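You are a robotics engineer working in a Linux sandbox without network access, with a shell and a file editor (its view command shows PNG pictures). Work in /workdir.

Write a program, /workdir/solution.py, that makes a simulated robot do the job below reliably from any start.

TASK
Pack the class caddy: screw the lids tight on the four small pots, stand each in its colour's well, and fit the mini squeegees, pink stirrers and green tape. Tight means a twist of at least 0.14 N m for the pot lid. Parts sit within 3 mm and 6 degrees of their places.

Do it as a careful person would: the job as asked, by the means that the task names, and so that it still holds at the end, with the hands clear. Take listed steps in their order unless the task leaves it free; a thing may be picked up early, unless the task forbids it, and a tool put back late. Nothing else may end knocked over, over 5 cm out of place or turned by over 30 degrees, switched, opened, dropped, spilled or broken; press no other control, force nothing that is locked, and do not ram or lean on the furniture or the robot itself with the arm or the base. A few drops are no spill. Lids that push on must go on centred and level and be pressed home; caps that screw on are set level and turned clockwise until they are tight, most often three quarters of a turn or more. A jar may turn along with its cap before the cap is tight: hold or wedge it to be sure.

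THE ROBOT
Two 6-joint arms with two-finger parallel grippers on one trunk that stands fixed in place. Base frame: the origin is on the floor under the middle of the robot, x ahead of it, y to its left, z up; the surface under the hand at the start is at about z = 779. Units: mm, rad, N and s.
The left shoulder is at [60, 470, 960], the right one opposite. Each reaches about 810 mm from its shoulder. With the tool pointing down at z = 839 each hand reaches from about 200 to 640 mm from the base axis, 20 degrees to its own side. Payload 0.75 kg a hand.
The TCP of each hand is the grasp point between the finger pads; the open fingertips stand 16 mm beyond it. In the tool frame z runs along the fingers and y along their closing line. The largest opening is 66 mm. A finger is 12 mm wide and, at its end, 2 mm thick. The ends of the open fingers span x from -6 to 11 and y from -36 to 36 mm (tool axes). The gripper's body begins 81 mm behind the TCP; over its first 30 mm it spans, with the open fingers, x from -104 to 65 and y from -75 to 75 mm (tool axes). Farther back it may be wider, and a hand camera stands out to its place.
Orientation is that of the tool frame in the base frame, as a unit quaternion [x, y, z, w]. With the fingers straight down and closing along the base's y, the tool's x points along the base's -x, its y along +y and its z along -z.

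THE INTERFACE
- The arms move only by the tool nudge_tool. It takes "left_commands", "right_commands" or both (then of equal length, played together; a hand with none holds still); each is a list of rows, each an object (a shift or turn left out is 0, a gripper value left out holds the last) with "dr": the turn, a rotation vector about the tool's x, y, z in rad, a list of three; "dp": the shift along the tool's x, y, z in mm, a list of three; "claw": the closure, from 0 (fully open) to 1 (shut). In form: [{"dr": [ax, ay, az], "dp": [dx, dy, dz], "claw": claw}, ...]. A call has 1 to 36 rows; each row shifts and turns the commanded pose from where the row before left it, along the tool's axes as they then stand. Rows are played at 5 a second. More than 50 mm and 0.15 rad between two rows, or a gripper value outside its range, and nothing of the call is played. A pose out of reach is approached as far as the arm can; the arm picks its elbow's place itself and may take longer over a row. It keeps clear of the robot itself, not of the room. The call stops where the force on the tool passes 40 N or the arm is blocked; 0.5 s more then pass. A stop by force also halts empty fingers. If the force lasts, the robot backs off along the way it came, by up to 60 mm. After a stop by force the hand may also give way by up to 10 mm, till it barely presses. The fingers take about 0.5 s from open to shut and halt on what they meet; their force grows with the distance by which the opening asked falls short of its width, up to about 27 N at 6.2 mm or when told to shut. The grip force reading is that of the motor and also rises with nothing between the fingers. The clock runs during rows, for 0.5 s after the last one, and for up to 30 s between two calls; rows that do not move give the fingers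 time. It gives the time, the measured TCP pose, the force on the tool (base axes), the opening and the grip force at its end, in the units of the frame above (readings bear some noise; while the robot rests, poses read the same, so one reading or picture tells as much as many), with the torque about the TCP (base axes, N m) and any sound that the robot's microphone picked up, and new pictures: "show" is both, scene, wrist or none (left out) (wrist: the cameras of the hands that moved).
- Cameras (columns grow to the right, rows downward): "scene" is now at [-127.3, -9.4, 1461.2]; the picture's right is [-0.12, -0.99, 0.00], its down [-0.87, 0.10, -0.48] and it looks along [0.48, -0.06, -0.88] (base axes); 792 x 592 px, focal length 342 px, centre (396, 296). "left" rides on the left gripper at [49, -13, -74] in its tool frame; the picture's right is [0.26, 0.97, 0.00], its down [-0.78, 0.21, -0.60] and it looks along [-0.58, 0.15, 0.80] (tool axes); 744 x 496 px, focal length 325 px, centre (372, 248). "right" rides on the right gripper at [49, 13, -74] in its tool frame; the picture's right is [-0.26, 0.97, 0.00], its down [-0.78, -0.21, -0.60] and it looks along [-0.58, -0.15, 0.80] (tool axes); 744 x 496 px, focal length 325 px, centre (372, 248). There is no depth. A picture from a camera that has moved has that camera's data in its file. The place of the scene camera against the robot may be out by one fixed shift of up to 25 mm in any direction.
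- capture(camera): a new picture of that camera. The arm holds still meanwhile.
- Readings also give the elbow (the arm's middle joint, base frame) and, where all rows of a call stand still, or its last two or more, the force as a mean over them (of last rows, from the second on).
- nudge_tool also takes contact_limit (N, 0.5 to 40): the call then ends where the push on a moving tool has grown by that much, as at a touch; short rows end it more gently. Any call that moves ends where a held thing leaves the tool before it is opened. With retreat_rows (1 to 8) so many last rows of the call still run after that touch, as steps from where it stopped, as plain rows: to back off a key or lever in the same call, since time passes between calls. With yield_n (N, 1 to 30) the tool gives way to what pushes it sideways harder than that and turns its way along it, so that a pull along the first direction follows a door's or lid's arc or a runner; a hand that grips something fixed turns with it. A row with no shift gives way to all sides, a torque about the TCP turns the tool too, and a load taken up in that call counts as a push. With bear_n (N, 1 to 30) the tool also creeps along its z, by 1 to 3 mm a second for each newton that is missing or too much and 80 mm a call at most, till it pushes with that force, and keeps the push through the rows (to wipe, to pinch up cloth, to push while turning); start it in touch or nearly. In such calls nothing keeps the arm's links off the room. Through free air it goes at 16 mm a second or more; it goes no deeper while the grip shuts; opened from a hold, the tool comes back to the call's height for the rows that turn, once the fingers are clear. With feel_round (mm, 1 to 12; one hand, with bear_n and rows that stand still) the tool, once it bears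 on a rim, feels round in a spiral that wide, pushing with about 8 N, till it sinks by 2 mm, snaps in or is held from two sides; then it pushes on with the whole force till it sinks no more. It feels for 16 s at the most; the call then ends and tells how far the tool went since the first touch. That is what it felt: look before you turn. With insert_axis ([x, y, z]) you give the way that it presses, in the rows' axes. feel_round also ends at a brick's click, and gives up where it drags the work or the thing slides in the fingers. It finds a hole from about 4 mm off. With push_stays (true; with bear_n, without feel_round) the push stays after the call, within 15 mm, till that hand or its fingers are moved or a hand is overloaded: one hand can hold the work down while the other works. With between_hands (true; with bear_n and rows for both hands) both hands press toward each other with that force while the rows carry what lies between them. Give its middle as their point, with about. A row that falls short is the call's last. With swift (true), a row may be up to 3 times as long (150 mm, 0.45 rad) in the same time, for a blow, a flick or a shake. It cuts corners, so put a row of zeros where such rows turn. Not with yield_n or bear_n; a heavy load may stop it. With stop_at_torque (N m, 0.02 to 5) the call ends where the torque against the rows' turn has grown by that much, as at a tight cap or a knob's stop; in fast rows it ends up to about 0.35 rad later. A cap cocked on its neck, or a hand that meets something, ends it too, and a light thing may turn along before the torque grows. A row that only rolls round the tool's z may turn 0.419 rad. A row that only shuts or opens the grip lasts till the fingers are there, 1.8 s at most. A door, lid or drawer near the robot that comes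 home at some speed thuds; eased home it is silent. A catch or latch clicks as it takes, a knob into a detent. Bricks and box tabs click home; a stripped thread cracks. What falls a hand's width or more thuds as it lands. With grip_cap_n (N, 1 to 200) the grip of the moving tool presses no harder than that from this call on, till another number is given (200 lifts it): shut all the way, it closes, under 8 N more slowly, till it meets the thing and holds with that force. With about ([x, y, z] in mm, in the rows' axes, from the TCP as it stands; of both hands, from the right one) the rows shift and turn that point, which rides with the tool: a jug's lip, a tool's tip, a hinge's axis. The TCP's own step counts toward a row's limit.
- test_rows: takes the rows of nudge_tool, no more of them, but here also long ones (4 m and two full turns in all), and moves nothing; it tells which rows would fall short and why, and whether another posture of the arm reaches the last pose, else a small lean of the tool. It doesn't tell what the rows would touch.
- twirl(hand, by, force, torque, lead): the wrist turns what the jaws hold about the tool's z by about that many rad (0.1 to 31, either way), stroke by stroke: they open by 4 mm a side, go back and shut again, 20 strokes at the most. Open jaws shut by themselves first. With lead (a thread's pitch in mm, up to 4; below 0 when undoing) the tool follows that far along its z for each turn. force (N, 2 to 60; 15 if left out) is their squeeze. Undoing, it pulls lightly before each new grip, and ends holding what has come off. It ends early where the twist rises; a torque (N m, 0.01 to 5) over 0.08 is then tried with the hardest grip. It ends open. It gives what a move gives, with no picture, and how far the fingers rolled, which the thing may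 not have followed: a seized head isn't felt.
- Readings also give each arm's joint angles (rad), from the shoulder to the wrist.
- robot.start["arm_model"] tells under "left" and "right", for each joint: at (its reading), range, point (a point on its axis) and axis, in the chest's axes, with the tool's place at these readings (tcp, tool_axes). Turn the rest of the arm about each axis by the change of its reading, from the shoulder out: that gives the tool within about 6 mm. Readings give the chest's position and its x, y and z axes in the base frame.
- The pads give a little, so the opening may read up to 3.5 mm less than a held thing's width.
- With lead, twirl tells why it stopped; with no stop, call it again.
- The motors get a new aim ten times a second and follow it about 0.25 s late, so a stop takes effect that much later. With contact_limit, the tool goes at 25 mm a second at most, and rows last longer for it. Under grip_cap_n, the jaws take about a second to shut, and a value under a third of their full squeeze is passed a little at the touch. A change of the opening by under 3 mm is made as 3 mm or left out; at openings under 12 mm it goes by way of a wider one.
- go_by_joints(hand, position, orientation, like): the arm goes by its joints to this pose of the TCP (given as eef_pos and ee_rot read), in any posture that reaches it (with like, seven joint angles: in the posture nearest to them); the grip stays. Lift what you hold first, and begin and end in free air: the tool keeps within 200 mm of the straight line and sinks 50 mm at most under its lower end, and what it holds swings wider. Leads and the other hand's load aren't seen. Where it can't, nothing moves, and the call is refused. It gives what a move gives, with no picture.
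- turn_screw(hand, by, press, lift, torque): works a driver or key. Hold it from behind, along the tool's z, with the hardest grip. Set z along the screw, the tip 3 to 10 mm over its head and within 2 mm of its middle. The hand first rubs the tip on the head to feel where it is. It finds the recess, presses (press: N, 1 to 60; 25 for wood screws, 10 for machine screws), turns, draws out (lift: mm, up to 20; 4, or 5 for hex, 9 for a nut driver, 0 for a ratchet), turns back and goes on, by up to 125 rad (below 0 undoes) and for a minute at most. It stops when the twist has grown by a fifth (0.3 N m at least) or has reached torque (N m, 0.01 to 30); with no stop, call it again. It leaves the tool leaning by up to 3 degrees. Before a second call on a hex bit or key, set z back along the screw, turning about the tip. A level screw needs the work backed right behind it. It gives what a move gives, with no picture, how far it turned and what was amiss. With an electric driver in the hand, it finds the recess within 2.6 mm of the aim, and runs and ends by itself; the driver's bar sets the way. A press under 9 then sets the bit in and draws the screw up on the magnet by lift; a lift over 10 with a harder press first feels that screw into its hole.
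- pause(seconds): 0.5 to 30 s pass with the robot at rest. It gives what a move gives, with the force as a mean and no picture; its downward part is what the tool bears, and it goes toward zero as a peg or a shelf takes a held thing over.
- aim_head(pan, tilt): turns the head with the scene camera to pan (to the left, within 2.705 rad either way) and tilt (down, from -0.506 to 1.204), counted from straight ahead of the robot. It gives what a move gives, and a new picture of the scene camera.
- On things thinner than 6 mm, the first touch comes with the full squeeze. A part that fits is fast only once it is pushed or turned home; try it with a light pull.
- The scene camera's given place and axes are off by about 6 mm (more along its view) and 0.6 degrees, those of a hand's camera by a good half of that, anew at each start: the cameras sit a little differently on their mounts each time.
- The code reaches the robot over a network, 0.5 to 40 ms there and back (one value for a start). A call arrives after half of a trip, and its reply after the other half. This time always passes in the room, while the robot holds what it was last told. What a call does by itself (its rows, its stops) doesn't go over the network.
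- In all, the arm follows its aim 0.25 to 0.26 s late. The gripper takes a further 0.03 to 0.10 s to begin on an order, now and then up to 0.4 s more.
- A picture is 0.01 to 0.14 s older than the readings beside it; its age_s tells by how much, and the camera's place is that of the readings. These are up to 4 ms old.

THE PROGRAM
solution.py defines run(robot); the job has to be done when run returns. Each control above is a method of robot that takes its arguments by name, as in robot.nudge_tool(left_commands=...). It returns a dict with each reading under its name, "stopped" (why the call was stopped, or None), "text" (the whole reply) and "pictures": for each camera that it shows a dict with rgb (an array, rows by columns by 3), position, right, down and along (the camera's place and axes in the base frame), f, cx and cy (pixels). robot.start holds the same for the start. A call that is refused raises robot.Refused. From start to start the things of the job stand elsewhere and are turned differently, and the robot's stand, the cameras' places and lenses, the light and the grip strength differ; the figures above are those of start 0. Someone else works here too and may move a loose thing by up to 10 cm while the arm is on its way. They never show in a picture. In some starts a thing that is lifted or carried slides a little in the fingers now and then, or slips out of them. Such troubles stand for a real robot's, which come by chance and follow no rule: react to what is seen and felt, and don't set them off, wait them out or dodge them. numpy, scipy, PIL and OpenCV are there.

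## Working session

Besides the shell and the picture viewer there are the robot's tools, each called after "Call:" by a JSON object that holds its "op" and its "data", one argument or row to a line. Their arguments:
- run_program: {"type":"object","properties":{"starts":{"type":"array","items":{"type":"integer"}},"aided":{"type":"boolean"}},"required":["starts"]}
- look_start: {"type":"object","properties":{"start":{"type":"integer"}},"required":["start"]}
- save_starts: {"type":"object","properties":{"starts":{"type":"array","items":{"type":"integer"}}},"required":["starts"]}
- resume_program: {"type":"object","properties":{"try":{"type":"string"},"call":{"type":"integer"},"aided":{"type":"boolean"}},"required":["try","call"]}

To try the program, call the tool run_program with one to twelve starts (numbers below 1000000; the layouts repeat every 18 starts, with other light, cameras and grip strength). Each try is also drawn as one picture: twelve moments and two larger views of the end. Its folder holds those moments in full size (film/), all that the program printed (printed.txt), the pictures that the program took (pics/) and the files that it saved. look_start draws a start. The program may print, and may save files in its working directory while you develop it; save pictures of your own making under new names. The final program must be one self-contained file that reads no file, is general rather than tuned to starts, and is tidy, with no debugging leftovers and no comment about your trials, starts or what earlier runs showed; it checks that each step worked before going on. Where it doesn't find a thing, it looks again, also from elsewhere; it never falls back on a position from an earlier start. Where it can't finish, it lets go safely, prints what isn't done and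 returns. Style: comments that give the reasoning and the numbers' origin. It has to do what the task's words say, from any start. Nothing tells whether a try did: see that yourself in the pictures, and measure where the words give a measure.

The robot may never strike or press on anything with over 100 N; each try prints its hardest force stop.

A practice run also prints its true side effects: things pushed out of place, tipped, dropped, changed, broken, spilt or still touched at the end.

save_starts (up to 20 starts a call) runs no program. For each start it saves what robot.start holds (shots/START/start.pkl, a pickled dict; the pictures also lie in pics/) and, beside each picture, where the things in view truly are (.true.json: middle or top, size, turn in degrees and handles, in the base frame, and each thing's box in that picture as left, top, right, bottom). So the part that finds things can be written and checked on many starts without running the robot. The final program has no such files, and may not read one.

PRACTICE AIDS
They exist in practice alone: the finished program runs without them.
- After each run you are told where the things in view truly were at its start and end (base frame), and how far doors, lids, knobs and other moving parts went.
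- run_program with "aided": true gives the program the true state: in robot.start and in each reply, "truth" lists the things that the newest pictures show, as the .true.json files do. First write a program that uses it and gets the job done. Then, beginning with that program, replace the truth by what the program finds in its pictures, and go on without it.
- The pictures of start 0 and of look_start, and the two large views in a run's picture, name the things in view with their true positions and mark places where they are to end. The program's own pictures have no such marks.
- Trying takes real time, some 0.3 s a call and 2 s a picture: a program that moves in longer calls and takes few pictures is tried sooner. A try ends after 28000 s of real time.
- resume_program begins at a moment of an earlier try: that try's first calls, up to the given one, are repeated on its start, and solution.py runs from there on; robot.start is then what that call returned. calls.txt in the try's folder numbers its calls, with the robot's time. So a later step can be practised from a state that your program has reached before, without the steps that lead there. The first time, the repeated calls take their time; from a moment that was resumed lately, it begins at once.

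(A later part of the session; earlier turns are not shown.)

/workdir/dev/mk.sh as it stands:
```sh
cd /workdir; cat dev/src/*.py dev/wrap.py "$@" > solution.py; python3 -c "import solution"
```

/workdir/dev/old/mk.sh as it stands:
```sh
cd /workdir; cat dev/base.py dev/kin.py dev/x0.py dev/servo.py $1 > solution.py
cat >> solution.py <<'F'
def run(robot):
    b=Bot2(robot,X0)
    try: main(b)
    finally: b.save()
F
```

Call:
{"op": "run_program", "data": {
  "starts": [200,201,202,203,204,205,206,207,208,209]
}}

```text
start 200: the program ran to its end; ended at 1085 s after 745 calls; force stops 0; side effects: none; picture: runs/049_start200/film.png
truly, at the start (base frame, mm): class caddy middle [540.0, 21.0, 800.0], turned -85.0 degrees; red paste pot middle [421.0, 46.0, 797.0], turned -177.0 degrees; yellow paste pot middle [583.0, 302.0, 797.0], turned -30.0 degrees; white paste pot middle [436.0, 270.0, 797.0], turned 74.0 degrees; blue paste pot middle [546.0, 225.0, 797.0], turned -104.0 degrees; mini squeegee middle [485.0, -153.0, 810.0], turned -90.0 degrees; paddle stirrer middle [485.0, -210.0, 826.0], turned -90.0 degrees; mini squeegee middle [535.0, -153.0, 810.0], turned -90.0 degrees; paddle stirrer middle [535.0, -210.0, 826.0], turned -90.0 degrees; green tape roll middle [462.0, -286.0, 786.0], turned -60.0 degrees; pot lid middle [323.0, 82.0, 785.0], turned -29.0 degrees; pot lid middle [407.0, 192.0, 785.0], turned -20.0 degrees; pot lid middle [369.0, -44.0, 785.0], turned -91.0 degrees; pot lid middle [367.0, -207.0, 785.0], turned 177.0 degrees; drying block middle [510.0, -177.0, 793.0], turned -90.0 degrees
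truly, at the end (base frame, mm): class caddy middle [521.0, 21.0, 800.0], turned -85.0 degrees; red paste pot middle [486.0, 108.0, 804.0], turned -67.0 degrees; yellow paste pot middle [491.0, 48.0, 804.0], turned 61.0 degrees; white paste pot middle [496.0, -11.0, 804.0], turned 160.0 degrees; blue paste pot middle [501.0, -71.0, 804.0], turned -40.0 degrees; mini squeegee middle [551.0, 118.0, 812.0], turned -87.0 degrees; paddle stirrer middle [567.0, -79.0, 828.0], turned -85.0 degrees; mini squeegee middle [556.0, 69.0, 812.0], turned -85.0 degrees; paddle stirrer middle [564.0, -44.0, 828.0], turned -87.0 degrees; green tape roll middle [560.0, 8.0, 808.0], turned 169.0 degrees; pot lid middle [491.0, 48.0, 819.0], turned 134.0 degrees; pot lid middle [486.0, 108.0, 819.0], turned 158.0 degrees; pot lid middle [496.0, -11.0, 819.0], turned 44.0 degrees; pot lid middle [501.0, -71.0, 819.0], turned 40.0 degrees; drying block middle [511.0, -176.0, 793.0], turned -90.0 degrees
fit a squeegee at -45 mm: the squeegee does not sit right
fit a squeegee at -45 mm: the squeegee does not sit right
inspect the caddy: not everything sits right
fit a squeegee at -95 mm: the squeegee does not sit right
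fit a squeegee at -95 mm: the squeegee does not sit right

start 201: the program ran to its end; ended at 1017 s after 740 calls; force stops 0; side effects: none; picture: runs/049_start201/film.png
truly, at the start (base frame, mm): class caddy middle [516.0, -109.0, 800.0], turned -92.0 degrees; red paste pot middle [375.0, 94.0, 797.0], turned 67.0 degrees; yellow paste pot middle [576.0, 150.0, 797.0], turned -179.0 degrees; white paste pot middle [456.0, 140.0, 797.0], turned -111.0 degrees; blue paste pot middle [574.0, 75.0, 797.0], turned -58.0 degrees; mini squeegee middle [490.0, -292.0, 810.0], turned -83.0 degrees; paddle stirrer middle [497.0, -349.0, 826.0], turned -83.0 degrees; mini squeegee middle [540.0, -286.0, 810.0], turned -83.0 degrees; paddle stirrer middle [547.0, -343.0, 826.0], turned -83.0 degrees; green tape roll middle [387.0, -446.0, 786.0], turned -124.0 degrees; pot lid middle [371.0, -26.0, 785.0], turned 10.0 degrees; pot lid middle [383.0, -99.0, 785.0], turned 10.0 degrees; pot lid middle [372.0, -173.0, 785.0], turned -22.0 degrees; pot lid middle [369.0, -287.0, 785.0], turned -110.0 degrees; drying block middle [518.0, -313.0, 793.0], turned -83.0 degrees
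truly, at the end (base frame, mm): class caddy middle [515.0, -110.0, 800.0], turned -91.0 degrees; red paste pot middle [490.0, -19.0, 804.0], turned 173.0 degrees; yellow paste pot middle [489.0, -79.0, 804.0], turned -47.0 degrees; white paste pot middle [487.0, -138.0, 804.0], turned 17.0 degrees; blue paste pot middle [486.0, -199.0, 804.0], turned -3.0 degrees; mini squeegee middle [556.0, -16.0, 812.0], turned -92.0 degrees; paddle stirrer middle [551.0, -179.0, 828.0], turned -92.0 degrees; mini squeegee middle [555.0, -65.0, 812.0], turned -91.0 degrees; paddle stirrer middle [550.0, -213.0, 828.0], turned -92.0 degrees; green tape roll middle [552.0, -127.0, 808.0], turned 102.0 degrees; pot lid middle [490.0, -19.0, 819.0], turned -87.0 degrees; pot lid middle [489.0, -79.0, 819.0], turned -118.0 degrees; pot lid middle [487.0, -138.0, 819.0], turned -117.0 degrees; pot lid middle [486.0, -199.0, 819.0], turned 179.0 degrees; drying block middle [517.0, -313.0, 793.0], turned -83.0 degrees
shut the blue pot for packing: the fingers met something on their way to the lid
fit a squeegee at -95 mm: the squeegee does not sit right
fit a squeegee at -95 mm: the fingers met something on their way to the squeegee

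start 202: the program ran to its end; ended at 1116 s after 801 calls; force stops 0; side effects: none; picture: runs/049_start202/film.png
truly, at the start (base frame, mm): class caddy middle [533.0, -71.0, 800.0], turned -100.0 degrees; red paste pot middle [384.0, -208.0, 797.0], turned 99.0 degrees; yellow paste pot middle [564.0, 140.0, 797.0], turned 117.0 degrees; white paste pot middle [394.0, 189.0, 797.0], turned 161.0 degrees; blue paste pot middle [388.0, 106.0, 797.0], turned -32.0 degrees; mini squeegee middle [490.0, -262.0, 810.0], turned -94.0 degrees; paddle stirrer middle [487.0, -319.0, 826.0], turned -94.0 degrees; mini squeegee middle [540.0, -266.0, 810.0], turned -94.0 degrees; paddle stirrer middle [537.0, -322.0, 826.0], turned -94.0 degrees; green tape roll middle [416.0, -302.0, 786.0], turned -116.0 degrees; pot lid middle [392.0, 11.0, 785.0], turned -66.0 degrees; pot lid middle [337.0, -108.0, 785.0], turned -168.0 degrees; pot lid middle [406.0, -105.0, 785.0], turned 79.0 degrees; pot lid middle [402.0, -439.0, 785.0], turned 20.0 degrees; drying block middle [514.0, -288.0, 793.0], turned -94.0 degrees
truly, at the end (base frame, mm): class caddy middle [534.0, -71.0, 800.0], turned -100.0 degrees; red paste pot middle [523.0, 22.0, 804.0], turned -72.0 degrees; yellow paste pot middle [512.0, -36.0, 804.0], turned -158.0 degrees; white paste pot middle [501.0, -95.0, 804.0], turned -89.0 degrees; blue paste pot middle [491.0, -154.0, 804.0], turned 40.0 degrees; mini squeegee middle [589.0, 15.0, 812.0], turned -100.0 degrees; paddle stirrer middle [552.0, -180.0, 828.0], turned -100.0 degrees; mini squeegee middle [580.0, -33.0, 812.0], turned -100.0 degrees; paddle stirrer middle [559.0, -144.0, 828.0], turned -100.0 degrees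; green tape roll middle [568.0, -93.0, 808.0], turned 114.0 degrees; pot lid middle [512.0, -36.0, 819.0], turned 157.0 degrees; pot lid middle [523.0, 22.0, 819.0], turned 115.0 degrees; pot lid middle [501.0, -95.0, 819.0], turned -13.0 degrees; pot lid middle [491.0, -154.0, 819.0], turned 122.0 degrees; drying block middle [516.0, -288.0, 793.0], turned -94.0 degrees
fit a squeegee at -95 mm: the squeegee does not sit right
fit a squeegee at -95 mm: the squeegee does not sit right
fit a squeegee at -45 mm: the squeegee does not sit right
inspect the caddy: not everything sits right
inspect the caddy: not everything sits right
inspect the caddy: not everything sits right
fit a yellow pot at -30 mm: no grip gets at the yellow pot

start 203: the program ran to its end; ended at 872 s after 606 calls; force stops 0; side effects: none; picture: runs/049_start203/film.png
truly, at the start (base frame, mm): class caddy middle [426.0, 33.0, 800.0], turned -86.0 degrees; red paste pot middle [250.0, 214.0, 797.0], turned 46.0 degrees; yellow paste pot middle [443.0, 212.0, 797.0], turned -74.0 degrees; white paste pot middle [444.0, 290.0, 797.0], turned -117.0 degrees; blue paste pot middle [362.0, 224.0, 797.0], turned -128.0 degrees; mini squeegee middle [409.0, -151.0, 810.0], turned -86.0 degrees; paddle stirrer middle [413.0, -208.0, 826.0], turned -86.0 degrees; mini squeegee middle [459.0, -148.0, 810.0], turned -86.0 degrees; paddle stirrer middle [463.0, -205.0, 826.0], turned -86.0 degrees; green tape roll middle [313.0, -201.0, 786.0], turned 175.0 degrees; pot lid middle [275.0, 127.0, 785.0], turned -1.0 degrees; pot lid middle [247.0, 50.0, 785.0], turned 98.0 degrees; pot lid middle [305.0, -28.0, 785.0], turned -135.0 degrees; pot lid middle [266.0, -123.0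, 785.0], turned -77.0 degrees; drying block middle [436.0, -174.0, 793.0], turned -86.0 degrees; backing sheet middle [672.0, 110.0, 779.0], its own corners [[522.0, 340.0, 779.0], [522.0, -120.0, 779.0], [822.0, -120.0, 779.0], [822.0, 340.0, 779.0]], 100% lying open
truly, at the end (base frame, mm): class caddy middle [426.0, 33.0, 800.0], turned -86.0 degrees; red paste pot middle [392.0, 122.0, 804.0], turned 154.0 degrees; yellow paste pot middle [397.0, 61.0, 804.0], turned -60.0 degrees; white paste pot middle [400.0, 1.0, 804.0], turned 9.0 degrees; blue paste pot middle [404.0, -59.0, 804.0], turned 12.0 degrees; mini squeegee middle [456.0, 130.0, 812.0], turned -86.0 degrees; paddle stirrer middle [471.0, -66.0, 828.0], turned 94.0 degrees; mini squeegee middle [461.0, 81.0, 812.0], turned -86.0 degrees; paddle stirrer middle [468.0, -33.0, 828.0], turned -87.0 degrees; green tape roll middle [466.0, 20.0, 808.0], turned -1.0 degrees; pot lid middle [397.0, 61.0, 819.0], turned 70.0 degrees; pot lid middle [400.0, 1.0, 819.0], turned -68.0 degrees; pot lid middle [392.0, 122.0, 819.0], turned 103.0 degrees; pot lid middle [404.0, -59.0, 819.0], turned 158.0 degrees; drying block middle [436.0, -174.0, 793.0], turned -87.0 degrees; screen transfer middle [703.0, -450.0, 789.0], its own corners [[556.0, -222.0, 789.0], [556.0, -679.0, 789.0], [850.0, -679.0, 789.0], [850.0, -222.0, 789.0]], 99% lying open
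shut the red pot for packing: the lid is not where it was seen

start 204: the program ran to its end; ended at 1527 s after 962 calls; force stops 0; side effects: none; picture: runs/049_start204/film.png
truly, at the start (base frame, mm): class caddy middle [543.0, 43.0, 800.0], turned -86.0 degrees; red paste pot middle [343.0, 225.0, 797.0], turned -37.0 degrees; yellow paste pot middle [585.0, 254.0, 797.0], turned 177.0 degrees; white paste pot middle [408.0, 135.0, 797.0], turned -52.0 degrees; blue paste pot middle [432.0, 244.0, 797.0], turned 72.0 degrees; mini squeegee middle [480.0, -143.0, 810.0], turned -79.0 degrees; paddle stirrer middle [492.0, -199.0, 826.0], turned -79.0 degrees; mini squeegee middle [529.0, -134.0, 810.0], turned -79.0 degrees; paddle stirrer middle [541.0, -189.0, 826.0], turned -79.0 degrees; green tape roll middle [414.0, -107.0, 786.0], turned 89.0 degrees; pot lid middle [339.0, -87.0, 785.0], turned 31.0 degrees; pot lid middle [412.0, 60.0, 785.0], turned -100.0 degrees; pot lid middle [415.0, -40.0, 785.0], turned -108.0 degrees; pot lid middle [396.0, -222.0, 785.0], turned 76.0 degrees; drying block middle [510.0, -162.0, 793.0], turned -79.0 degrees
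truly, at the end (base frame, mm): class caddy middle [535.0, 73.0, 800.0], turned -86.0 degrees; red paste pot middle [502.0, 161.0, 804.0], turned 91.0 degrees; yellow paste pot middle [505.0, 100.0, 804.0], turned -105.0 degrees; white paste pot middle [510.0, 41.0, 804.0], turned -71.0 degrees; blue paste pot middle [512.0, -19.0, 804.0], turned -34.0 degrees; mini squeegee middle [567.0, 170.0, 812.0], turned -86.0 degrees; paddle stirrer middle [426.0, -3.0, 781.0], turned 179.0 degrees; mini squeegee middle [571.0, 121.0, 812.0], turned -86.0 degrees; paddle stirrer middle [541.0, -190.0, 826.0], turned -79.0 degrees; green tape roll middle [574.0, 60.0, 808.0], turned 79.0 degrees; pot lid middle [510.0, 41.0, 819.0], turned 88.0 degrees; pot lid middle [502.0, 161.0, 819.0], turned 33.0 degrees; pot lid middle [505.0, 100.0, 819.0], turned 69.0 degrees; pot lid middle [512.0, -19.0, 819.0], turned 133.0 degrees; drying block middle [510.0, -162.0, 793.0], turned -79.0 degrees
fit a stirrer at +68 mm: the caddy is not where it was seen
fit a stirrer at +68 mm: the caddy is not where it was seen
fit a stirrer at +68 mm: the caddy is not where it was seen
fit a stirrer at +68 mm: the caddy is not where it was seen
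fit a stirrer at +68 mm: the caddy is not where it was seen
fit a stirrer at +103 mm: the caddy is not where it was seen
fit a stirrer at +103 mm: the caddy is not where it was seen
fit a stirrer at +103 mm: the caddy is not where it was seen
fit a stirrer at +103 mm: the caddy is not where it was seen
fit a stirrer at +103 mm: the caddy is not where it was seen
inspect the caddy: not everything sits right
fit a stirrer at +68 mm: the caddy is not where it was seen
fit a stirrer at +68 mm: the caddy is not where it was seen
fit a stirrer at +68 mm: the caddy is not where it was seen
fit a stirrer at +68 mm: the caddy is not where it was seen
fit a stirrer at +68 mm: the caddy is not where it was seen
fit a stirrer at +103 mm: the caddy is not where it was seen
fit a stirrer at +103 mm: the caddy is not where it was seen
fit a stirrer at +103 mm: the caddy is not where it was seen
fit a stirrer at +103 mm: the caddy is not where it was seen
fit a stirrer at +103 mm: the caddy is not where it was seen
Not done: fit a stirrer at +68 mm
Not done: fit a stirrer at +103 mm

start 205: the program ran to its end; ended at 1021 s after 708 calls; force stops 0; side effects: none; picture: runs/049_start205/film.png
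truly, at the start (base frame, mm): class caddy middle [546.0, -29.0, 800.0], turned -86.0 degrees; red paste pot middle [425.0, 93.0, 797.0], turned -73.0 degrees; yellow paste pot middle [357.0, 167.0, 797.0], turned -89.0 degrees; white paste pot middle [424.0, 202.0, 797.0], turned 165.0 degrees; blue paste pot middle [527.0, 167.0, 797.0], turned -111.0 degrees; mini squeegee middle [494.0, -213.0, 810.0], turned -81.0 degrees; paddle stirrer middle [503.0, -270.0, 826.0], turned -81.0 degrees; mini squeegee middle [544.0, -205.0, 810.0], turned -81.0 degrees; paddle stirrer middle [553.0, -262.0, 826.0], turned -81.0 degrees; green tape roll middle [321.0, -270.0, 786.0], turned 159.0 degrees; pot lid middle [391.0, -10.0, 785.0], turned 180.0 degrees; pot lid middle [398.0, -97.0, 785.0], turned -96.0 degrees; pot lid middle [422.0, -187.0, 785.0], turned 159.0 degrees; pot lid middle [473.0, -443.0, 785.0], turned 80.0 degrees; drying block middle [523.0, -233.0, 793.0], turned -81.0 degrees
truly, at the end (base frame, mm): class caddy middle [546.0, -29.0, 800.0], turned -86.0 degrees; red paste pot middle [513.0, 58.0, 804.0], turned 80.0 degrees; yellow paste pot middle [516.0, -1.0, 804.0], turned 0.0 degrees; white paste pot middle [521.0, -60.0, 804.0], turned -73.0 degrees; blue paste pot middle [525.0, -121.0, 804.0], turned -39.0 degrees; mini squeegee middle [578.0, 68.0, 812.0], turned -86.0 degrees; paddle stirrer middle [590.0, -129.0, 828.0], turned -86.0 degrees; mini squeegee middle [581.0, 18.0, 812.0], turned -87.0 degrees; paddle stirrer middle [588.0, -95.0, 828.0], turned -88.0 degrees; green tape roll middle [586.0, -42.0, 808.0], turned -66.0 degrees; pot lid middle [513.0, 58.0, 819.0], turned -16.0 degrees; pot lid middle [521.0, -60.0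, 819.0], turned 156.0 degrees; pot lid middle [525.0, -121.0, 819.0], turned 64.0 degrees; pot lid middle [516.0, -1.0, 819.0], turned 34.0 degrees; drying block middle [522.0, -231.0, 793.0], turned -81.0 degrees
shut the red pot for packing: the left hand missed the lid
inspect the caddy: not everything sits right
inspect the caddy: not everything sits right

start 206: the program ran to its end; ended at 1209 s after 797 calls; force stops 0; side effects: none; picture: runs/049_start206/film.png
truly, at the start (base frame, mm): class caddy middle [588.0, -19.0, 800.0], turned -84.0 degrees; red paste pot middle [408.0, 184.0, 797.0], turned 51.0 degrees; yellow paste pot middle [636.0, 166.0, 797.0], turned 82.0 degrees; white paste pot middle [486.0, 184.0, 797.0], turned 55.0 degrees; blue paste pot middle [414.0, 87.0, 797.0], turned 78.0 degrees; mini squeegee middle [515.0, -245.0, 810.0], turned -79.0 degrees; paddle stirrer middle [526.0, -301.0, 826.0], turned -79.0 degrees; mini squeegee middle [564.0, -235.0, 810.0], turned -79.0 degrees; paddle stirrer middle [575.0, -291.0, 826.0], turned -79.0 degrees; green tape roll middle [654.0, -254.0, 787.0], turned 169.0 degrees; pot lid middle [562.0, 230.0, 785.0], turned 111.0 degrees; pot lid middle [435.0, 9.0, 785.0], turned -93.0 degrees; pot lid middle [491.0, -375.0, 785.0], turned -143.0 degrees; pot lid middle [437.0, -136.0, 785.0], turned -115.0 degrees; drying block middle [544.0, -263.0, 793.0], turned -79.0 degrees
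truly, at the end (base frame, mm): class caddy middle [557.0, -26.0, 800.0], turned -85.0 degrees; red paste pot middle [521.0, 61.0, 804.0], turned 147.0 degrees; yellow paste pot middle [526.0, 1.0, 804.0], turned 73.0 degrees; white paste pot middle [532.0, -58.0, 804.0], turned -22.0 degrees; blue paste pot middle [538.0, -118.0, 804.0], turned -168.0 degrees; mini squeegee middle [587.0, 71.0, 812.0], turned -85.0 degrees; paddle stirrer middle [604.0, -126.0, 829.0], turned -85.0 degrees; mini squeegee middle [592.0, 21.0, 812.0], turned -85.0 degrees; paddle stirrer middle [601.0, -91.0, 828.0], turned -89.0 degrees; green tape roll middle [596.0, -38.0, 808.0], turned 112.0 degrees; pot lid middle [521.0, 61.0, 819.0], turned -143.0 degrees; pot lid middle [532.0, -58.0, 819.0], turned -78.0 degrees; pot lid middle [526.0, 1.0, 819.0], turned -145.0 degrees; pot lid middle [538.0, -118.0, 819.0], turned 122.0 degrees; drying block middle [544.0, -265.0, 793.0], turned -78.0 degrees
fit a squeegee at -45 mm: the squeegee would not sit right in a hand
fit a squeegee at -45 mm: the squeegee does not sit right
fit a squeegee at -45 mm: the fingers met something on their way to the squeegee
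fit a squeegee at -45 mm: the fingers met something on their way to the squeegee
inspect the caddy: not everything sits right

start 207: the program ran to its end; ended at 1038 s after 750 calls; force stops 0; side effects: none; picture: runs/049_start207/film.png
truly, at the start (base frame, mm): class caddy middle [548.0, 31.0, 800.0], turned -91.0 degrees; red paste pot middle [403.0, 175.0, 797.0], turned 177.0 degrees; yellow paste pot middle [503.0, 228.0, 797.0], turned 4.0 degrees; white paste pot middle [418.0, 253.0, 797.0], turned -50.0 degrees; blue paste pot middle [601.0, 219.0, 797.0], turned 52.0 degrees; mini squeegee middle [550.0, -148.0, 810.0], turned -100.0 degrees; paddle stirrer middle [540.0, -204.0, 826.0], turned -100.0 degrees; mini squeegee middle [599.0, -156.0, 810.0], turned -100.0 degrees; paddle stirrer middle [589.0, -212.0, 826.0], turned -100.0 degrees; green tape roll middle [493.0, -371.0, 786.0], turned -127.0 degrees; pot lid middle [413.0, 87.0, 785.0], turned -106.0 degrees; pot lid middle [432.0, -14.0, 785.0], turned -166.0 degrees; pot lid middle [568.0, -365.0, 785.0], turned -169.0 degrees; pot lid middle [440.0, -159.0, 785.0], turned -104.0 degrees; drying block middle [570.0, -175.0, 793.0], turned -100.0 degrees
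truly, at the end (base frame, mm): class caddy middle [528.0, 36.0, 800.0], turned -90.0 degrees; red paste pot middle [500.0, 126.0, 804.0], turned -76.0 degrees; yellow paste pot middle [500.0, 66.0, 804.0], turned 86.0 degrees; white paste pot middle [500.0, 7.0, 804.0], turned 167.0 degrees; blue paste pot middle [500.0, -55.0, 804.0], turned 81.0 degrees; mini squeegee middle [566.0, 131.0, 812.0], turned -89.0 degrees; paddle stirrer middle [565.0, -67.0, 828.0], turned -90.0 degrees; mini squeegee middle [566.0, 81.0, 812.0], turned -90.0 degrees; paddle stirrer middle [566.0, -31.0, 828.0], turned -90.0 degrees; green tape roll middle [566.0, 20.0, 808.0], turned -175.0 degrees; pot lid middle [500.0, 126.0, 819.0], turned 38.0 degrees; pot lid middle [500.0, 66.0, 819.0], turned -24.0 degrees; pot lid middle [500.0, -55.0, 819.0], turned 35.0 degrees; pot lid middle [500.0, 7.0, 819.0], turned 131.0 degrees; drying block middle [569.0, -178.0, 793.0], turned -100.0 degrees
fit a squeegee at -45 mm: the squeegee does not sit right

start 208: the program ran to its end; ended at 1109 s after 777 calls; force stops 0; side effects: none; picture: runs/049_start208/film.png
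truly, at the start (base frame, mm): class caddy middle [530.0, 41.0, 800.0], turned -89.0 degrees; red paste pot middle [581.0, 291.0, 797.0], turned -41.0 degrees; yellow paste pot middle [428.0, 221.0, 797.0], turned 174.0 degrees; white paste pot middle [362.0, 304.0, 797.0], turned 106.0 degrees; blue paste pot middle [355.0, 211.0, 797.0], turned 72.0 degrees; mini squeegee middle [512.0, -176.0, 810.0], turned -103.0 degrees; paddle stirrer middle [500.0, -231.0, 826.0], turned -103.0 degrees; mini squeegee middle [561.0, -187.0, 810.0], turned -103.0 degrees; paddle stirrer middle [548.0, -242.0, 826.0], turned -103.0 degrees; green tape roll middle [410.0, 117.0, 786.0], turned 145.0 degrees; pot lid middle [337.0, 76.0, 785.0], turned -77.0 degrees; pot lid middle [494.0, 288.0, 785.0], turned 105.0 degrees; pot lid middle [393.0, -21.0, 785.0], turned 25.0 degrees; pot lid middle [381.0, -187.0, 785.0], turned -39.0 degrees; drying block middle [531.0, -204.0, 793.0], turned -103.0 degrees
truly, at the end (base frame, mm): class caddy middle [506.0, 41.0, 800.0], turned -89.0 degrees; red paste pot middle [476.0, 130.0, 804.0], turned 41.0 degrees; yellow paste pot middle [478.0, 70.0, 804.0], turned 6.0 degrees; white paste pot middle [479.0, 10.0, 804.0], turned -127.0 degrees; blue paste pot middle [480.0, -50.0, 804.0], turned -108.0 degrees; mini squeegee middle [542.0, 137.0, 812.0], turned -88.0 degrees; paddle stirrer middle [546.0, -60.0, 828.0], turned -89.0 degrees; mini squeegee middle [542.0, 88.0, 812.0], turned -89.0 degrees; paddle stirrer middle [546.0, -26.0, 828.0], turned -85.0 degrees; green tape roll middle [545.0, 26.0, 808.0], turned 58.0 degrees; pot lid middle [476.0, 130.0, 819.0], turned 83.0 degrees; pot lid middle [478.0, 70.0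, 819.0], turned 43.0 degrees; pot lid middle [479.0, 10.0, 819.0], turned -129.0 degrees; pot lid middle [480.0, -50.0, 819.0], turned -15.0 degrees; drying block middle [532.0, -205.0, 793.0], turned -103.0 degrees
fit a squeegee at -45 mm: the squeegee does not sit right
inspect the caddy: not everything sits right
inspect the caddy: not everything sits right
inspect the caddy: not everything sits right

start 209: the program ran to its end; ended at 994 s after 692 calls; force stops 0; side effects: none; picture: runs/049_start209/film.png
truly, at the start (base frame, mm): class caddy middle [508.0, -56.0, 800.0], turned -89.0 degrees; red paste pot middle [387.0, 106.0, 797.0], turned -45.0 degrees; yellow paste pot middle [334.0, 179.0, 797.0], turned 7.0 degrees; white paste pot middle [574.0, 158.0, 797.0], turned -138.0 degrees; blue paste pot middle [501.0, 131.0, 797.0], turned -98.0 degrees; mini squeegee middle [475.0, -245.0, 810.0], turned -87.0 degrees; paddle stirrer middle [478.0, -302.0, 826.0], turned -87.0 degrees; mini squeegee middle [525.0, -242.0, 810.0], turned -87.0 degrees; paddle stirrer middle [528.0, -299.0, 826.0], turned -87.0 degrees; green tape roll middle [407.0, -264.0, 786.0], turned 94.0 degrees; pot lid middle [435.0, 200.0, 785.0], turned 89.0 degrees; pot lid middle [403.0, 7.0, 785.0], turned 91.0 degrees; pot lid middle [388.0, -93.0, 785.0], turned -70.0 degrees; pot lid middle [448.0, -401.0, 785.0], turned -50.0 degrees; drying block middle [501.0, -267.0, 793.0], turned -87.0 degrees
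truly, at the end (base frame, mm): class caddy middle [509.0, -57.0, 800.0], turned -89.0 degrees; red paste pot middle [481.0, 31.0, 804.0], turned 38.0 degrees; yellow paste pot middle [481.0, -27.0, 804.0], turned 104.0 degrees; white paste pot middle [482.0, -87.0, 804.0], turned -46.0 degrees; blue paste pot middle [484.0, -148.0, 804.0], turned -10.0 degrees; mini squeegee middle [546.0, 37.0, 812.0], turned -89.0 degrees; paddle stirrer middle [550.0, -159.0, 829.0], turned 91.0 degrees; mini squeegee middle [548.0, -11.0, 812.0], turned -89.0 degrees; paddle stirrer middle [549.0, -125.0, 828.0], turned -89.0 degrees; green tape roll middle [548.0, -72.0, 808.0], turned -25.0 degrees; pot lid middle [481.0, 31.0, 819.0], turned -83.0 degrees; pot lid middle [481.0, -27.0, 819.0], turned -140.0 degrees; pot lid middle [482.0, -87.0, 819.0], turned 74.0 degrees; pot lid middle [484.0, -148.0, 819.0], turned -87.0 degrees; drying block middle [500.0, -267.0, 793.0], turned -87.0 degrees
fit a stirrer at +68 mm: the stirrer does not sit right
fit a stirrer at +103 mm: the stirrer does not sit right
fit a stirrer at +103 mm: no grip gets at the stirrer
```

```bash
cd /workdir; ls runs/049_start204 | head -20; ls runs/049_start204/pics | wc -l; ls runs/049_start204/pics | tail -5; sed -n 1,5p runs/049_start204/calls.txt; grep -n "capture" runs/049_start204/calls.txt | sed -n 85,140p | cut -c1-100 | tr '\n' ';'
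```

```text
calls.txt
film
film.png
pics
printed.txt
solution.py
354
982_right.png
990_scene.json
990_scene.png
992_right.json
992_right.png
1 0.8 s go_by_joints
2 1.5 s go_by_joints
3 3.9 s nudge_tool
4 6.0 s nudge_tool
5 7.1 s aim_head
642:642 972.9 s capture;649:649 981.2 s capture;651:651 982.1 s capture;660:660 1003.0 s capture;664:664 1008.5 s capture;673:673 1029.6 s capture;677:677 1035.0 s capture;687:687 1057.0 s capture;691:691 1062.3 s capture;700:700 1083.4 s capture;704:704 1088.8 s capture;711:711 1096.9 s capture;713:713 1097.8 s capture;722:722 1118.9 s capture;726:726 1124.3 s capture;735:735 1142.9 s capture;744:744 1156.6 s capture;752:752 1165.5 s capture;756:756 1168.1 s capture;760:760 1171.7 s capture;764:764 1179.1 s capture;766:766 1181.0 s capture;778:778 1196.0 s capture;784:784 1201.5 s capture;789:789 1205.5 s capture;793:793 1212.8 s capture;795:795 1214.6 s capture;800:800 1224.5 s capture;803:803 1226.7 s capture;811:811 1239.5 s capture;815:815 1245.2 s capture;824:824 1266.2 s capture;828:828 1271.9 s capture;837:837 1293.0 s capture;841:841 1298.5 s capture;850:850 1319.5 s capture;854:854 1325.0 s capture;863:863 1346.1 s capture;867:867 1351.8 s capture;877:877 1373.6 s capture;881:881 1379.0 s capture;892:892 1401.5 s capture;896:896 1406.8 s capture;907:907 1429.4 s capture;911:911 1434.8 s capture;922:922 1457.3 s capture;926:926 1462.7 s capture;937:937 1485.2 s capture;941:941 1490.5 s capture;951:951 1509.3 s capture;959:959 1520.8 s capture;961:961 1522.7 s capture;
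```

View /workdir/runs/049_start204/film.png

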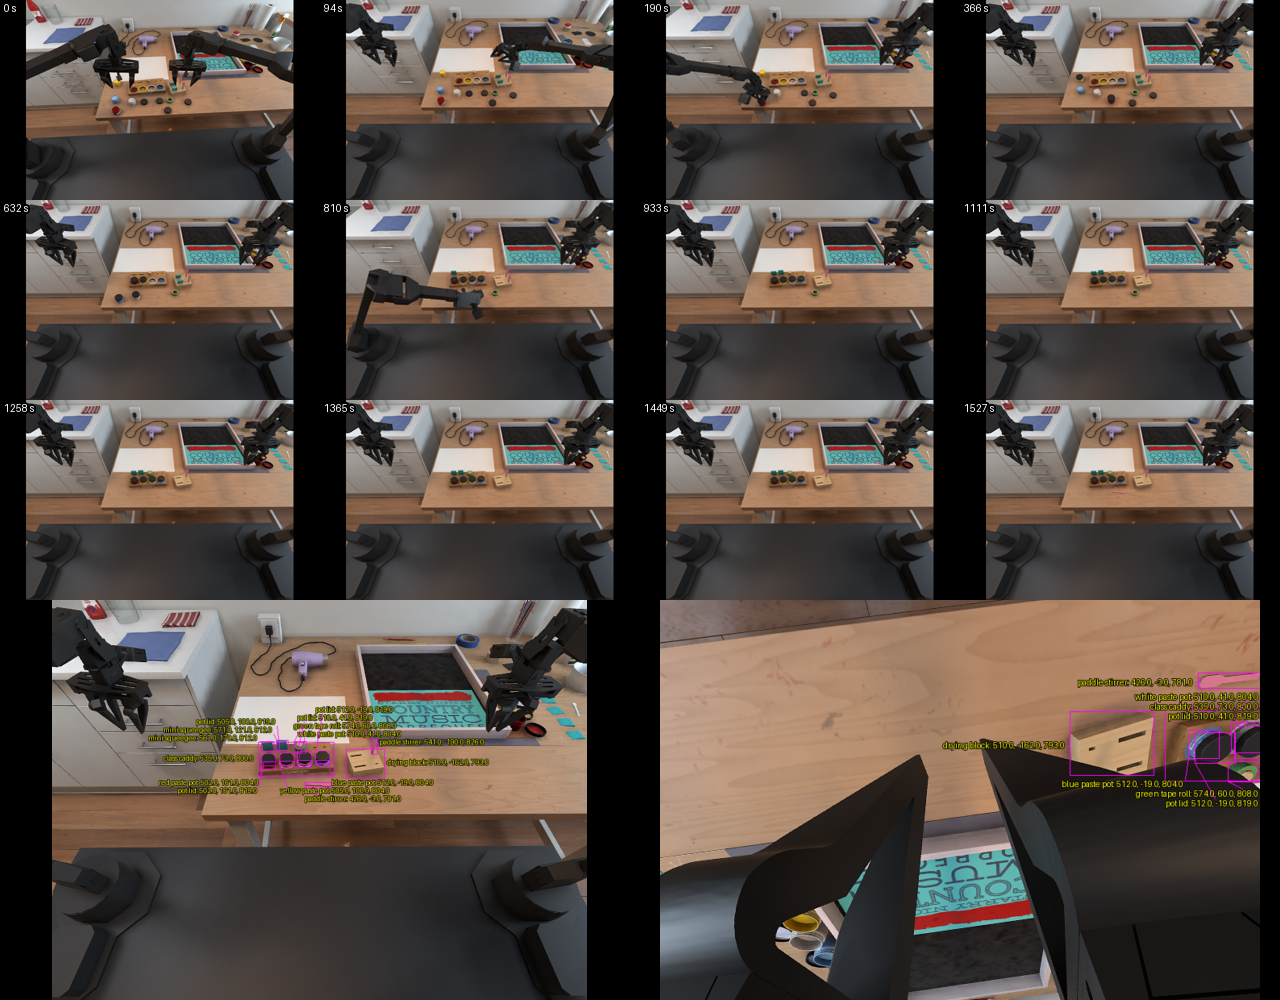

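```bash
cd /workdir; ls runs/049_start204/pics/*.png | sed 's/.*\///' | tr '\n' ' ' | cut -c1100-3000; echo; sed -n 560,680p runs/049_start204/calls.txt | grep -E "capture|aim_head" | tr '\n' ';'
```

```text
eft.png 564_scene.png 568_right.png 576_right.png 585_left.png 589_left.png 598_left.png 603_left.png 607_left.png 612_left.png 614_scene.png 617_right.png 627_right.png 631_right.png 638_scene.png 640_right.png 644_right.png 651_scene.png 653_right.png 657_right.png 664_scene.png 666_right.png 670_right.png 677_scene.png 679_right.png 683_right.png 690_right.png 692_right.png 699_scene.png 701_right.png 705_right.png 712_scene.png 714_right.png 718_right.png 726_scene.png 728_right.png 732_right.png 739_scene.png 741_right.png 745_right.png 752_right.png 754_right.png 761_scene.png 763_right.png 767_right.png 774_scene.png 776_right.png 785_left.png 793_left.png 797_left.png 801_left.png 803_scene.png 805_left.png 807_left.png 816_scene.png 819_left.png 825_left.png 830_left.png 832_scene.png 834_left.png 836_left.png 838_scene.png 841_right.png 844_right.png 852_right.png 856_right.png 863_scene.png 865_right.png 869_right.png 876_scene.png 878_right.png 882_right.png 889_scene.png 891_right.png 895_right.png 902_scene.png 904_right.png 908_right.png 915_scene.png 918_right.png 922_right.png 930_scene.png 933_right.png 937_right.png 945_scene.png 948_right.png 952_right.png 960_scene.png 963_right.png 967_right.png 975_scene.png 978_right.png 982_right.png 990_scene.png 992_right.png 

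562 830.2 s capture;566 832.5 s capture;571 836.8 s capture;573 841.1 s aim_head;576 848.9 s capture;586 860.8 s capture;590 866.3 s capture;597 879.4 s aim_head;599 887.4 s capture;603 892.9 s capture;610 906.0 s aim_head;612 914.0 s capture;616 919.7 s capture;623 932.9 s aim_head;625 940.8 s capture;629 946.3 s capture;636 959.6 s aim_head;638 967.4 s capture;642 972.9 s capture;649 981.2 s capture;651 982.1 s capture;658 995.1 s aim_head;660 1003.0 s capture;664 1008.5 s capture;671 1021.6 s aim_head;673 1029.6 s capture;677 1035.0 s capture;
```

```bash
cd /workdir; cat > /tmp/mont.py <<'E'
import sys,cv2,numpy as np,glob
run=sys.argv[1];sc=float(sys.argv[2]);cols=int(sys.argv[3])
T=[]
for n in sys.argv[4:]:
    f=glob.glob('/workdir/runs/%s/pics/%03d_*.png'%(run,int(n)))[0]
    im=cv2.imread(f)
    if 'scene' in f: im=cv2.resize(im[150:417,200:600],(744,496),interpolation=cv2.INTER_CUBIC)
    im=cv2.resize(im,None,fx=sc,fy=sc,interpolation=cv2.INTER_AREA);cv2.putText(im,f.split('/')[-1],(3,14),0,0.5,(255,255,255));T.append(im)
while len(T)%cols: T.append(T[0]*0)
cv2.imwrite('/tmp/ov.png',np.vstack([np.hstack(T[i:i+cols]) for i in range(0,len(T),cols)]))
E
python3 /tmp/mont.py 049_start204 0.8 3 617 627 631 640 644 638
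```

```text
(no output)
```

View /tmp/ov.png

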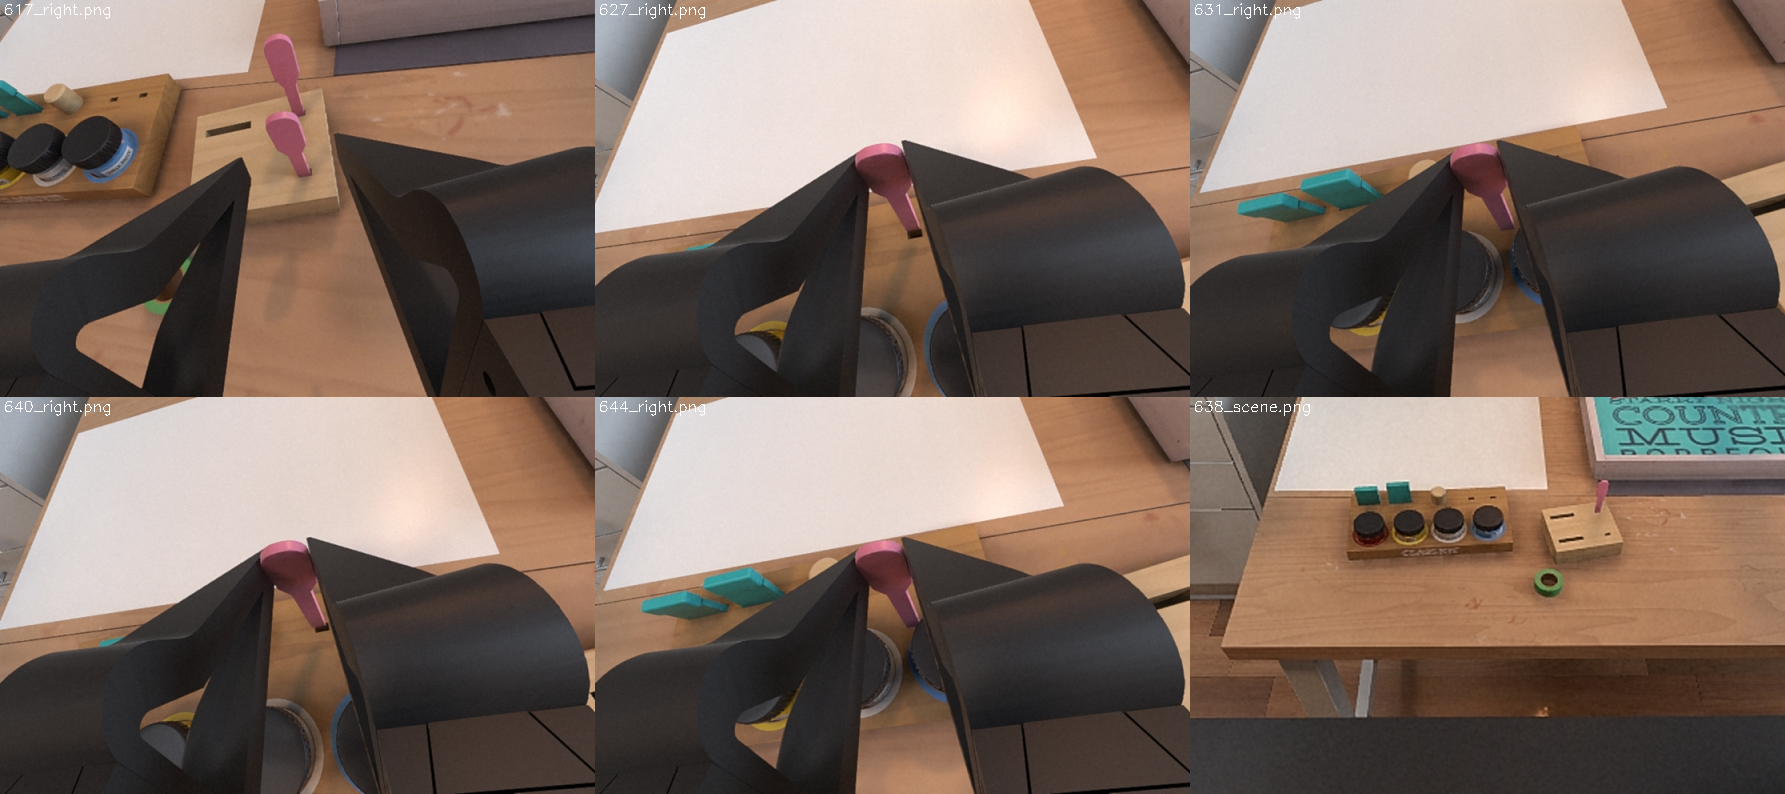

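```bash
cd /workdir; sh dev/mk.sh; cat dev/data.py | head -60
```

```text
exec(open('/workdir/dev/load.py').read())
RUNS=['016_start0','017_start1','017_start2','017_start3','017_start8']+['020_start%d'%i for i in range(104,111)]
def true_things(T):
    out=[]
    for t in T:
        n=t['name']
        k=('lid',LID) if 'pot lid' in n else (n.split()[0],OPEN_POT) if 'paste pot' in n else ('squeegee',SQUEEGEE) if 'mini squeegee' in n else ('stirrer',STIRRER) if 'paddle' in n else ('tape',TAPE) if 'green tape' in n else None
        if k: out.append((k[0],k[1],shift(t['centre'][0],t['centre'][1],t['foot_top_z'][0]+k[1].grip_height)@turn(Z,np.radians(t['yaw']))))
    return out
def true_caddy(T):
    c=[t for t in T if 'caddy' in t['name']][0];return shift(*c['centre'][:2],801)@turn(Z,np.radians(c['yaw']))
def head_entry(L): return next(r for r in L if r['name']=='aim_head')
def mk(k,sh): return Thing('pot',sh,k) if k in COLOURS else Thing(k,sh)
def draw(img,view,thing,pose,floor=0,col=(0,255,0)):
    for _,px,n,sh in outline(view,thing,pose[None],96,floor):
        for p in px[0][sh[0]]: cv2.circle(img,(int(round(p[0])),int(round(p[1]))),0,col,-1)
```

Call:
{"op": "run_program", "data": {
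  "starts": [204,209],
  "aided": true
}}

```text
start 204: the program ran to its end; ended at 1414 s after 972 calls; force stops 0; side effects: none; picture: runs/050_start204/film.png
truly, at the start (base frame, mm): class caddy middle [543.0, 43.0, 800.0], turned -86.0 degrees; red paste pot middle [343.0, 225.0, 797.0], turned -37.0 degrees; yellow paste pot middle [585.0, 254.0, 797.0], turned 177.0 degrees; white paste pot middle [408.0, 135.0, 797.0], turned -52.0 degrees; blue paste pot middle [432.0, 244.0, 797.0], turned 72.0 degrees; mini squeegee middle [480.0, -143.0, 810.0], turned -79.0 degrees; paddle stirrer middle [492.0, -199.0, 826.0], turned -79.0 degrees; mini squeegee middle [529.0, -134.0, 810.0], turned -79.0 degrees; paddle stirrer middle [541.0, -189.0, 826.0], turned -79.0 degrees; green tape roll middle [414.0, -107.0, 786.0], turned 89.0 degrees; pot lid middle [339.0, -87.0, 785.0], turned 31.0 degrees; pot lid middle [412.0, 60.0, 785.0], turned -100.0 degrees; pot lid middle [415.0, -40.0, 785.0], turned -108.0 degrees; pot lid middle [396.0, -222.0, 785.0], turned 76.0 degrees; drying block middle [510.0, -162.0, 793.0], turned -79.0 degrees
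truly, at the end (base frame, mm): class caddy middle [523.0, 44.0, 800.0], turned -85.0 degrees; red paste pot middle [488.0, 130.0, 804.0], turned 77.0 degrees; yellow paste pot middle [493.0, 70.0, 804.0], turned -92.0 degrees; white paste pot middle [498.0, 11.0, 804.0], turned 22.0 degrees; blue paste pot middle [502.0, -49.0, 804.0], turned -22.0 degrees; mini squeegee middle [554.0, 141.0, 812.0], turned -85.0 degrees; paddle stirrer middle [566.0, -21.0, 828.0], turned -86.0 degrees; mini squeegee middle [556.0, 92.0, 812.0], turned -85.0 degrees; paddle stirrer middle [570.0, -55.0, 828.0], turned -89.0 degrees; green tape roll middle [562.0, 31.0, 808.0], turned 79.0 degrees; pot lid middle [498.0, 11.0, 819.0], turned -178.0 degrees; pot lid middle [488.0, 130.0, 819.0], turned 18.0 degrees; pot lid middle [493.0, 70.0, 819.0], turned 86.0 degrees; pot lid middle [502.0, -49.0, 819.0], turned -166.0 degrees; drying block middle [508.0, -161.0, 793.0], turned -77.0 degrees
setbacks 13 not done 0

start 209: the program ran to its end; ended at 999 s after 687 calls; force stops 0; side effects: none; picture: runs/050_start209/film.png
truly, at the start (base frame, mm): class caddy middle [508.0, -56.0, 800.0], turned -89.0 degrees; red paste pot middle [387.0, 106.0, 797.0], turned -45.0 degrees; yellow paste pot middle [334.0, 179.0, 797.0], turned 7.0 degrees; white paste pot middle [574.0, 158.0, 797.0], turned -138.0 degrees; blue paste pot middle [501.0, 131.0, 797.0], turned -98.0 degrees; mini squeegee middle [475.0, -245.0, 810.0], turned -87.0 degrees; paddle stirrer middle [478.0, -302.0, 826.0], turned -87.0 degrees; mini squeegee middle [525.0, -242.0, 810.0], turned -87.0 degrees; paddle stirrer middle [528.0, -299.0, 826.0], turned -87.0 degrees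; green tape roll middle [407.0, -264.0, 786.0], turned 94.0 degrees; pot lid middle [435.0, 200.0, 785.0], turned 89.0 degrees; pot lid middle [403.0, 7.0, 785.0], turned 91.0 degrees; pot lid middle [388.0, -93.0, 785.0], turned -70.0 degrees; pot lid middle [448.0, -401.0, 785.0], turned -50.0 degrees; drying block middle [501.0, -267.0, 793.0], turned -87.0 degrees
truly, at the end (base frame, mm): class caddy middle [516.0, -27.0, 800.0], turned -88.0 degrees; red paste pot middle [485.0, 61.0, 804.0], turned -30.0 degrees; yellow paste pot middle [487.0, 3.0, 804.0], turned 108.0 degrees; white paste pot middle [490.0, -57.0, 804.0], turned -50.0 degrees; blue paste pot middle [493.0, -118.0, 804.0], turned -4.0 degrees; mini squeegee middle [551.0, 69.0, 812.0], turned -88.0 degrees; paddle stirrer middle [559.0, -128.0, 828.0], turned -87.0 degrees; mini squeegee middle [551.0, 20.0, 812.0], turned -89.0 degrees; paddle stirrer middle [557.0, -93.0, 828.0], turned -89.0 degrees; green tape roll middle [555.0, -41.0, 808.0], turned 157.0 degrees; pot lid middle [485.0, 61.0, 819.0], turned -157.0 degrees; pot lid middle [487.0, 3.0, 819.0], turned -139.0 degrees; pot lid middle [493.0, -118.0, 819.0], turned -121.0 degrees; pot lid middle [490.0, -57.0, 819.0], turned -131.0 degrees; drying block middle [502.0, -267.0, 793.0], turned -86.0 degrees
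setbacks 2 not done 0
```

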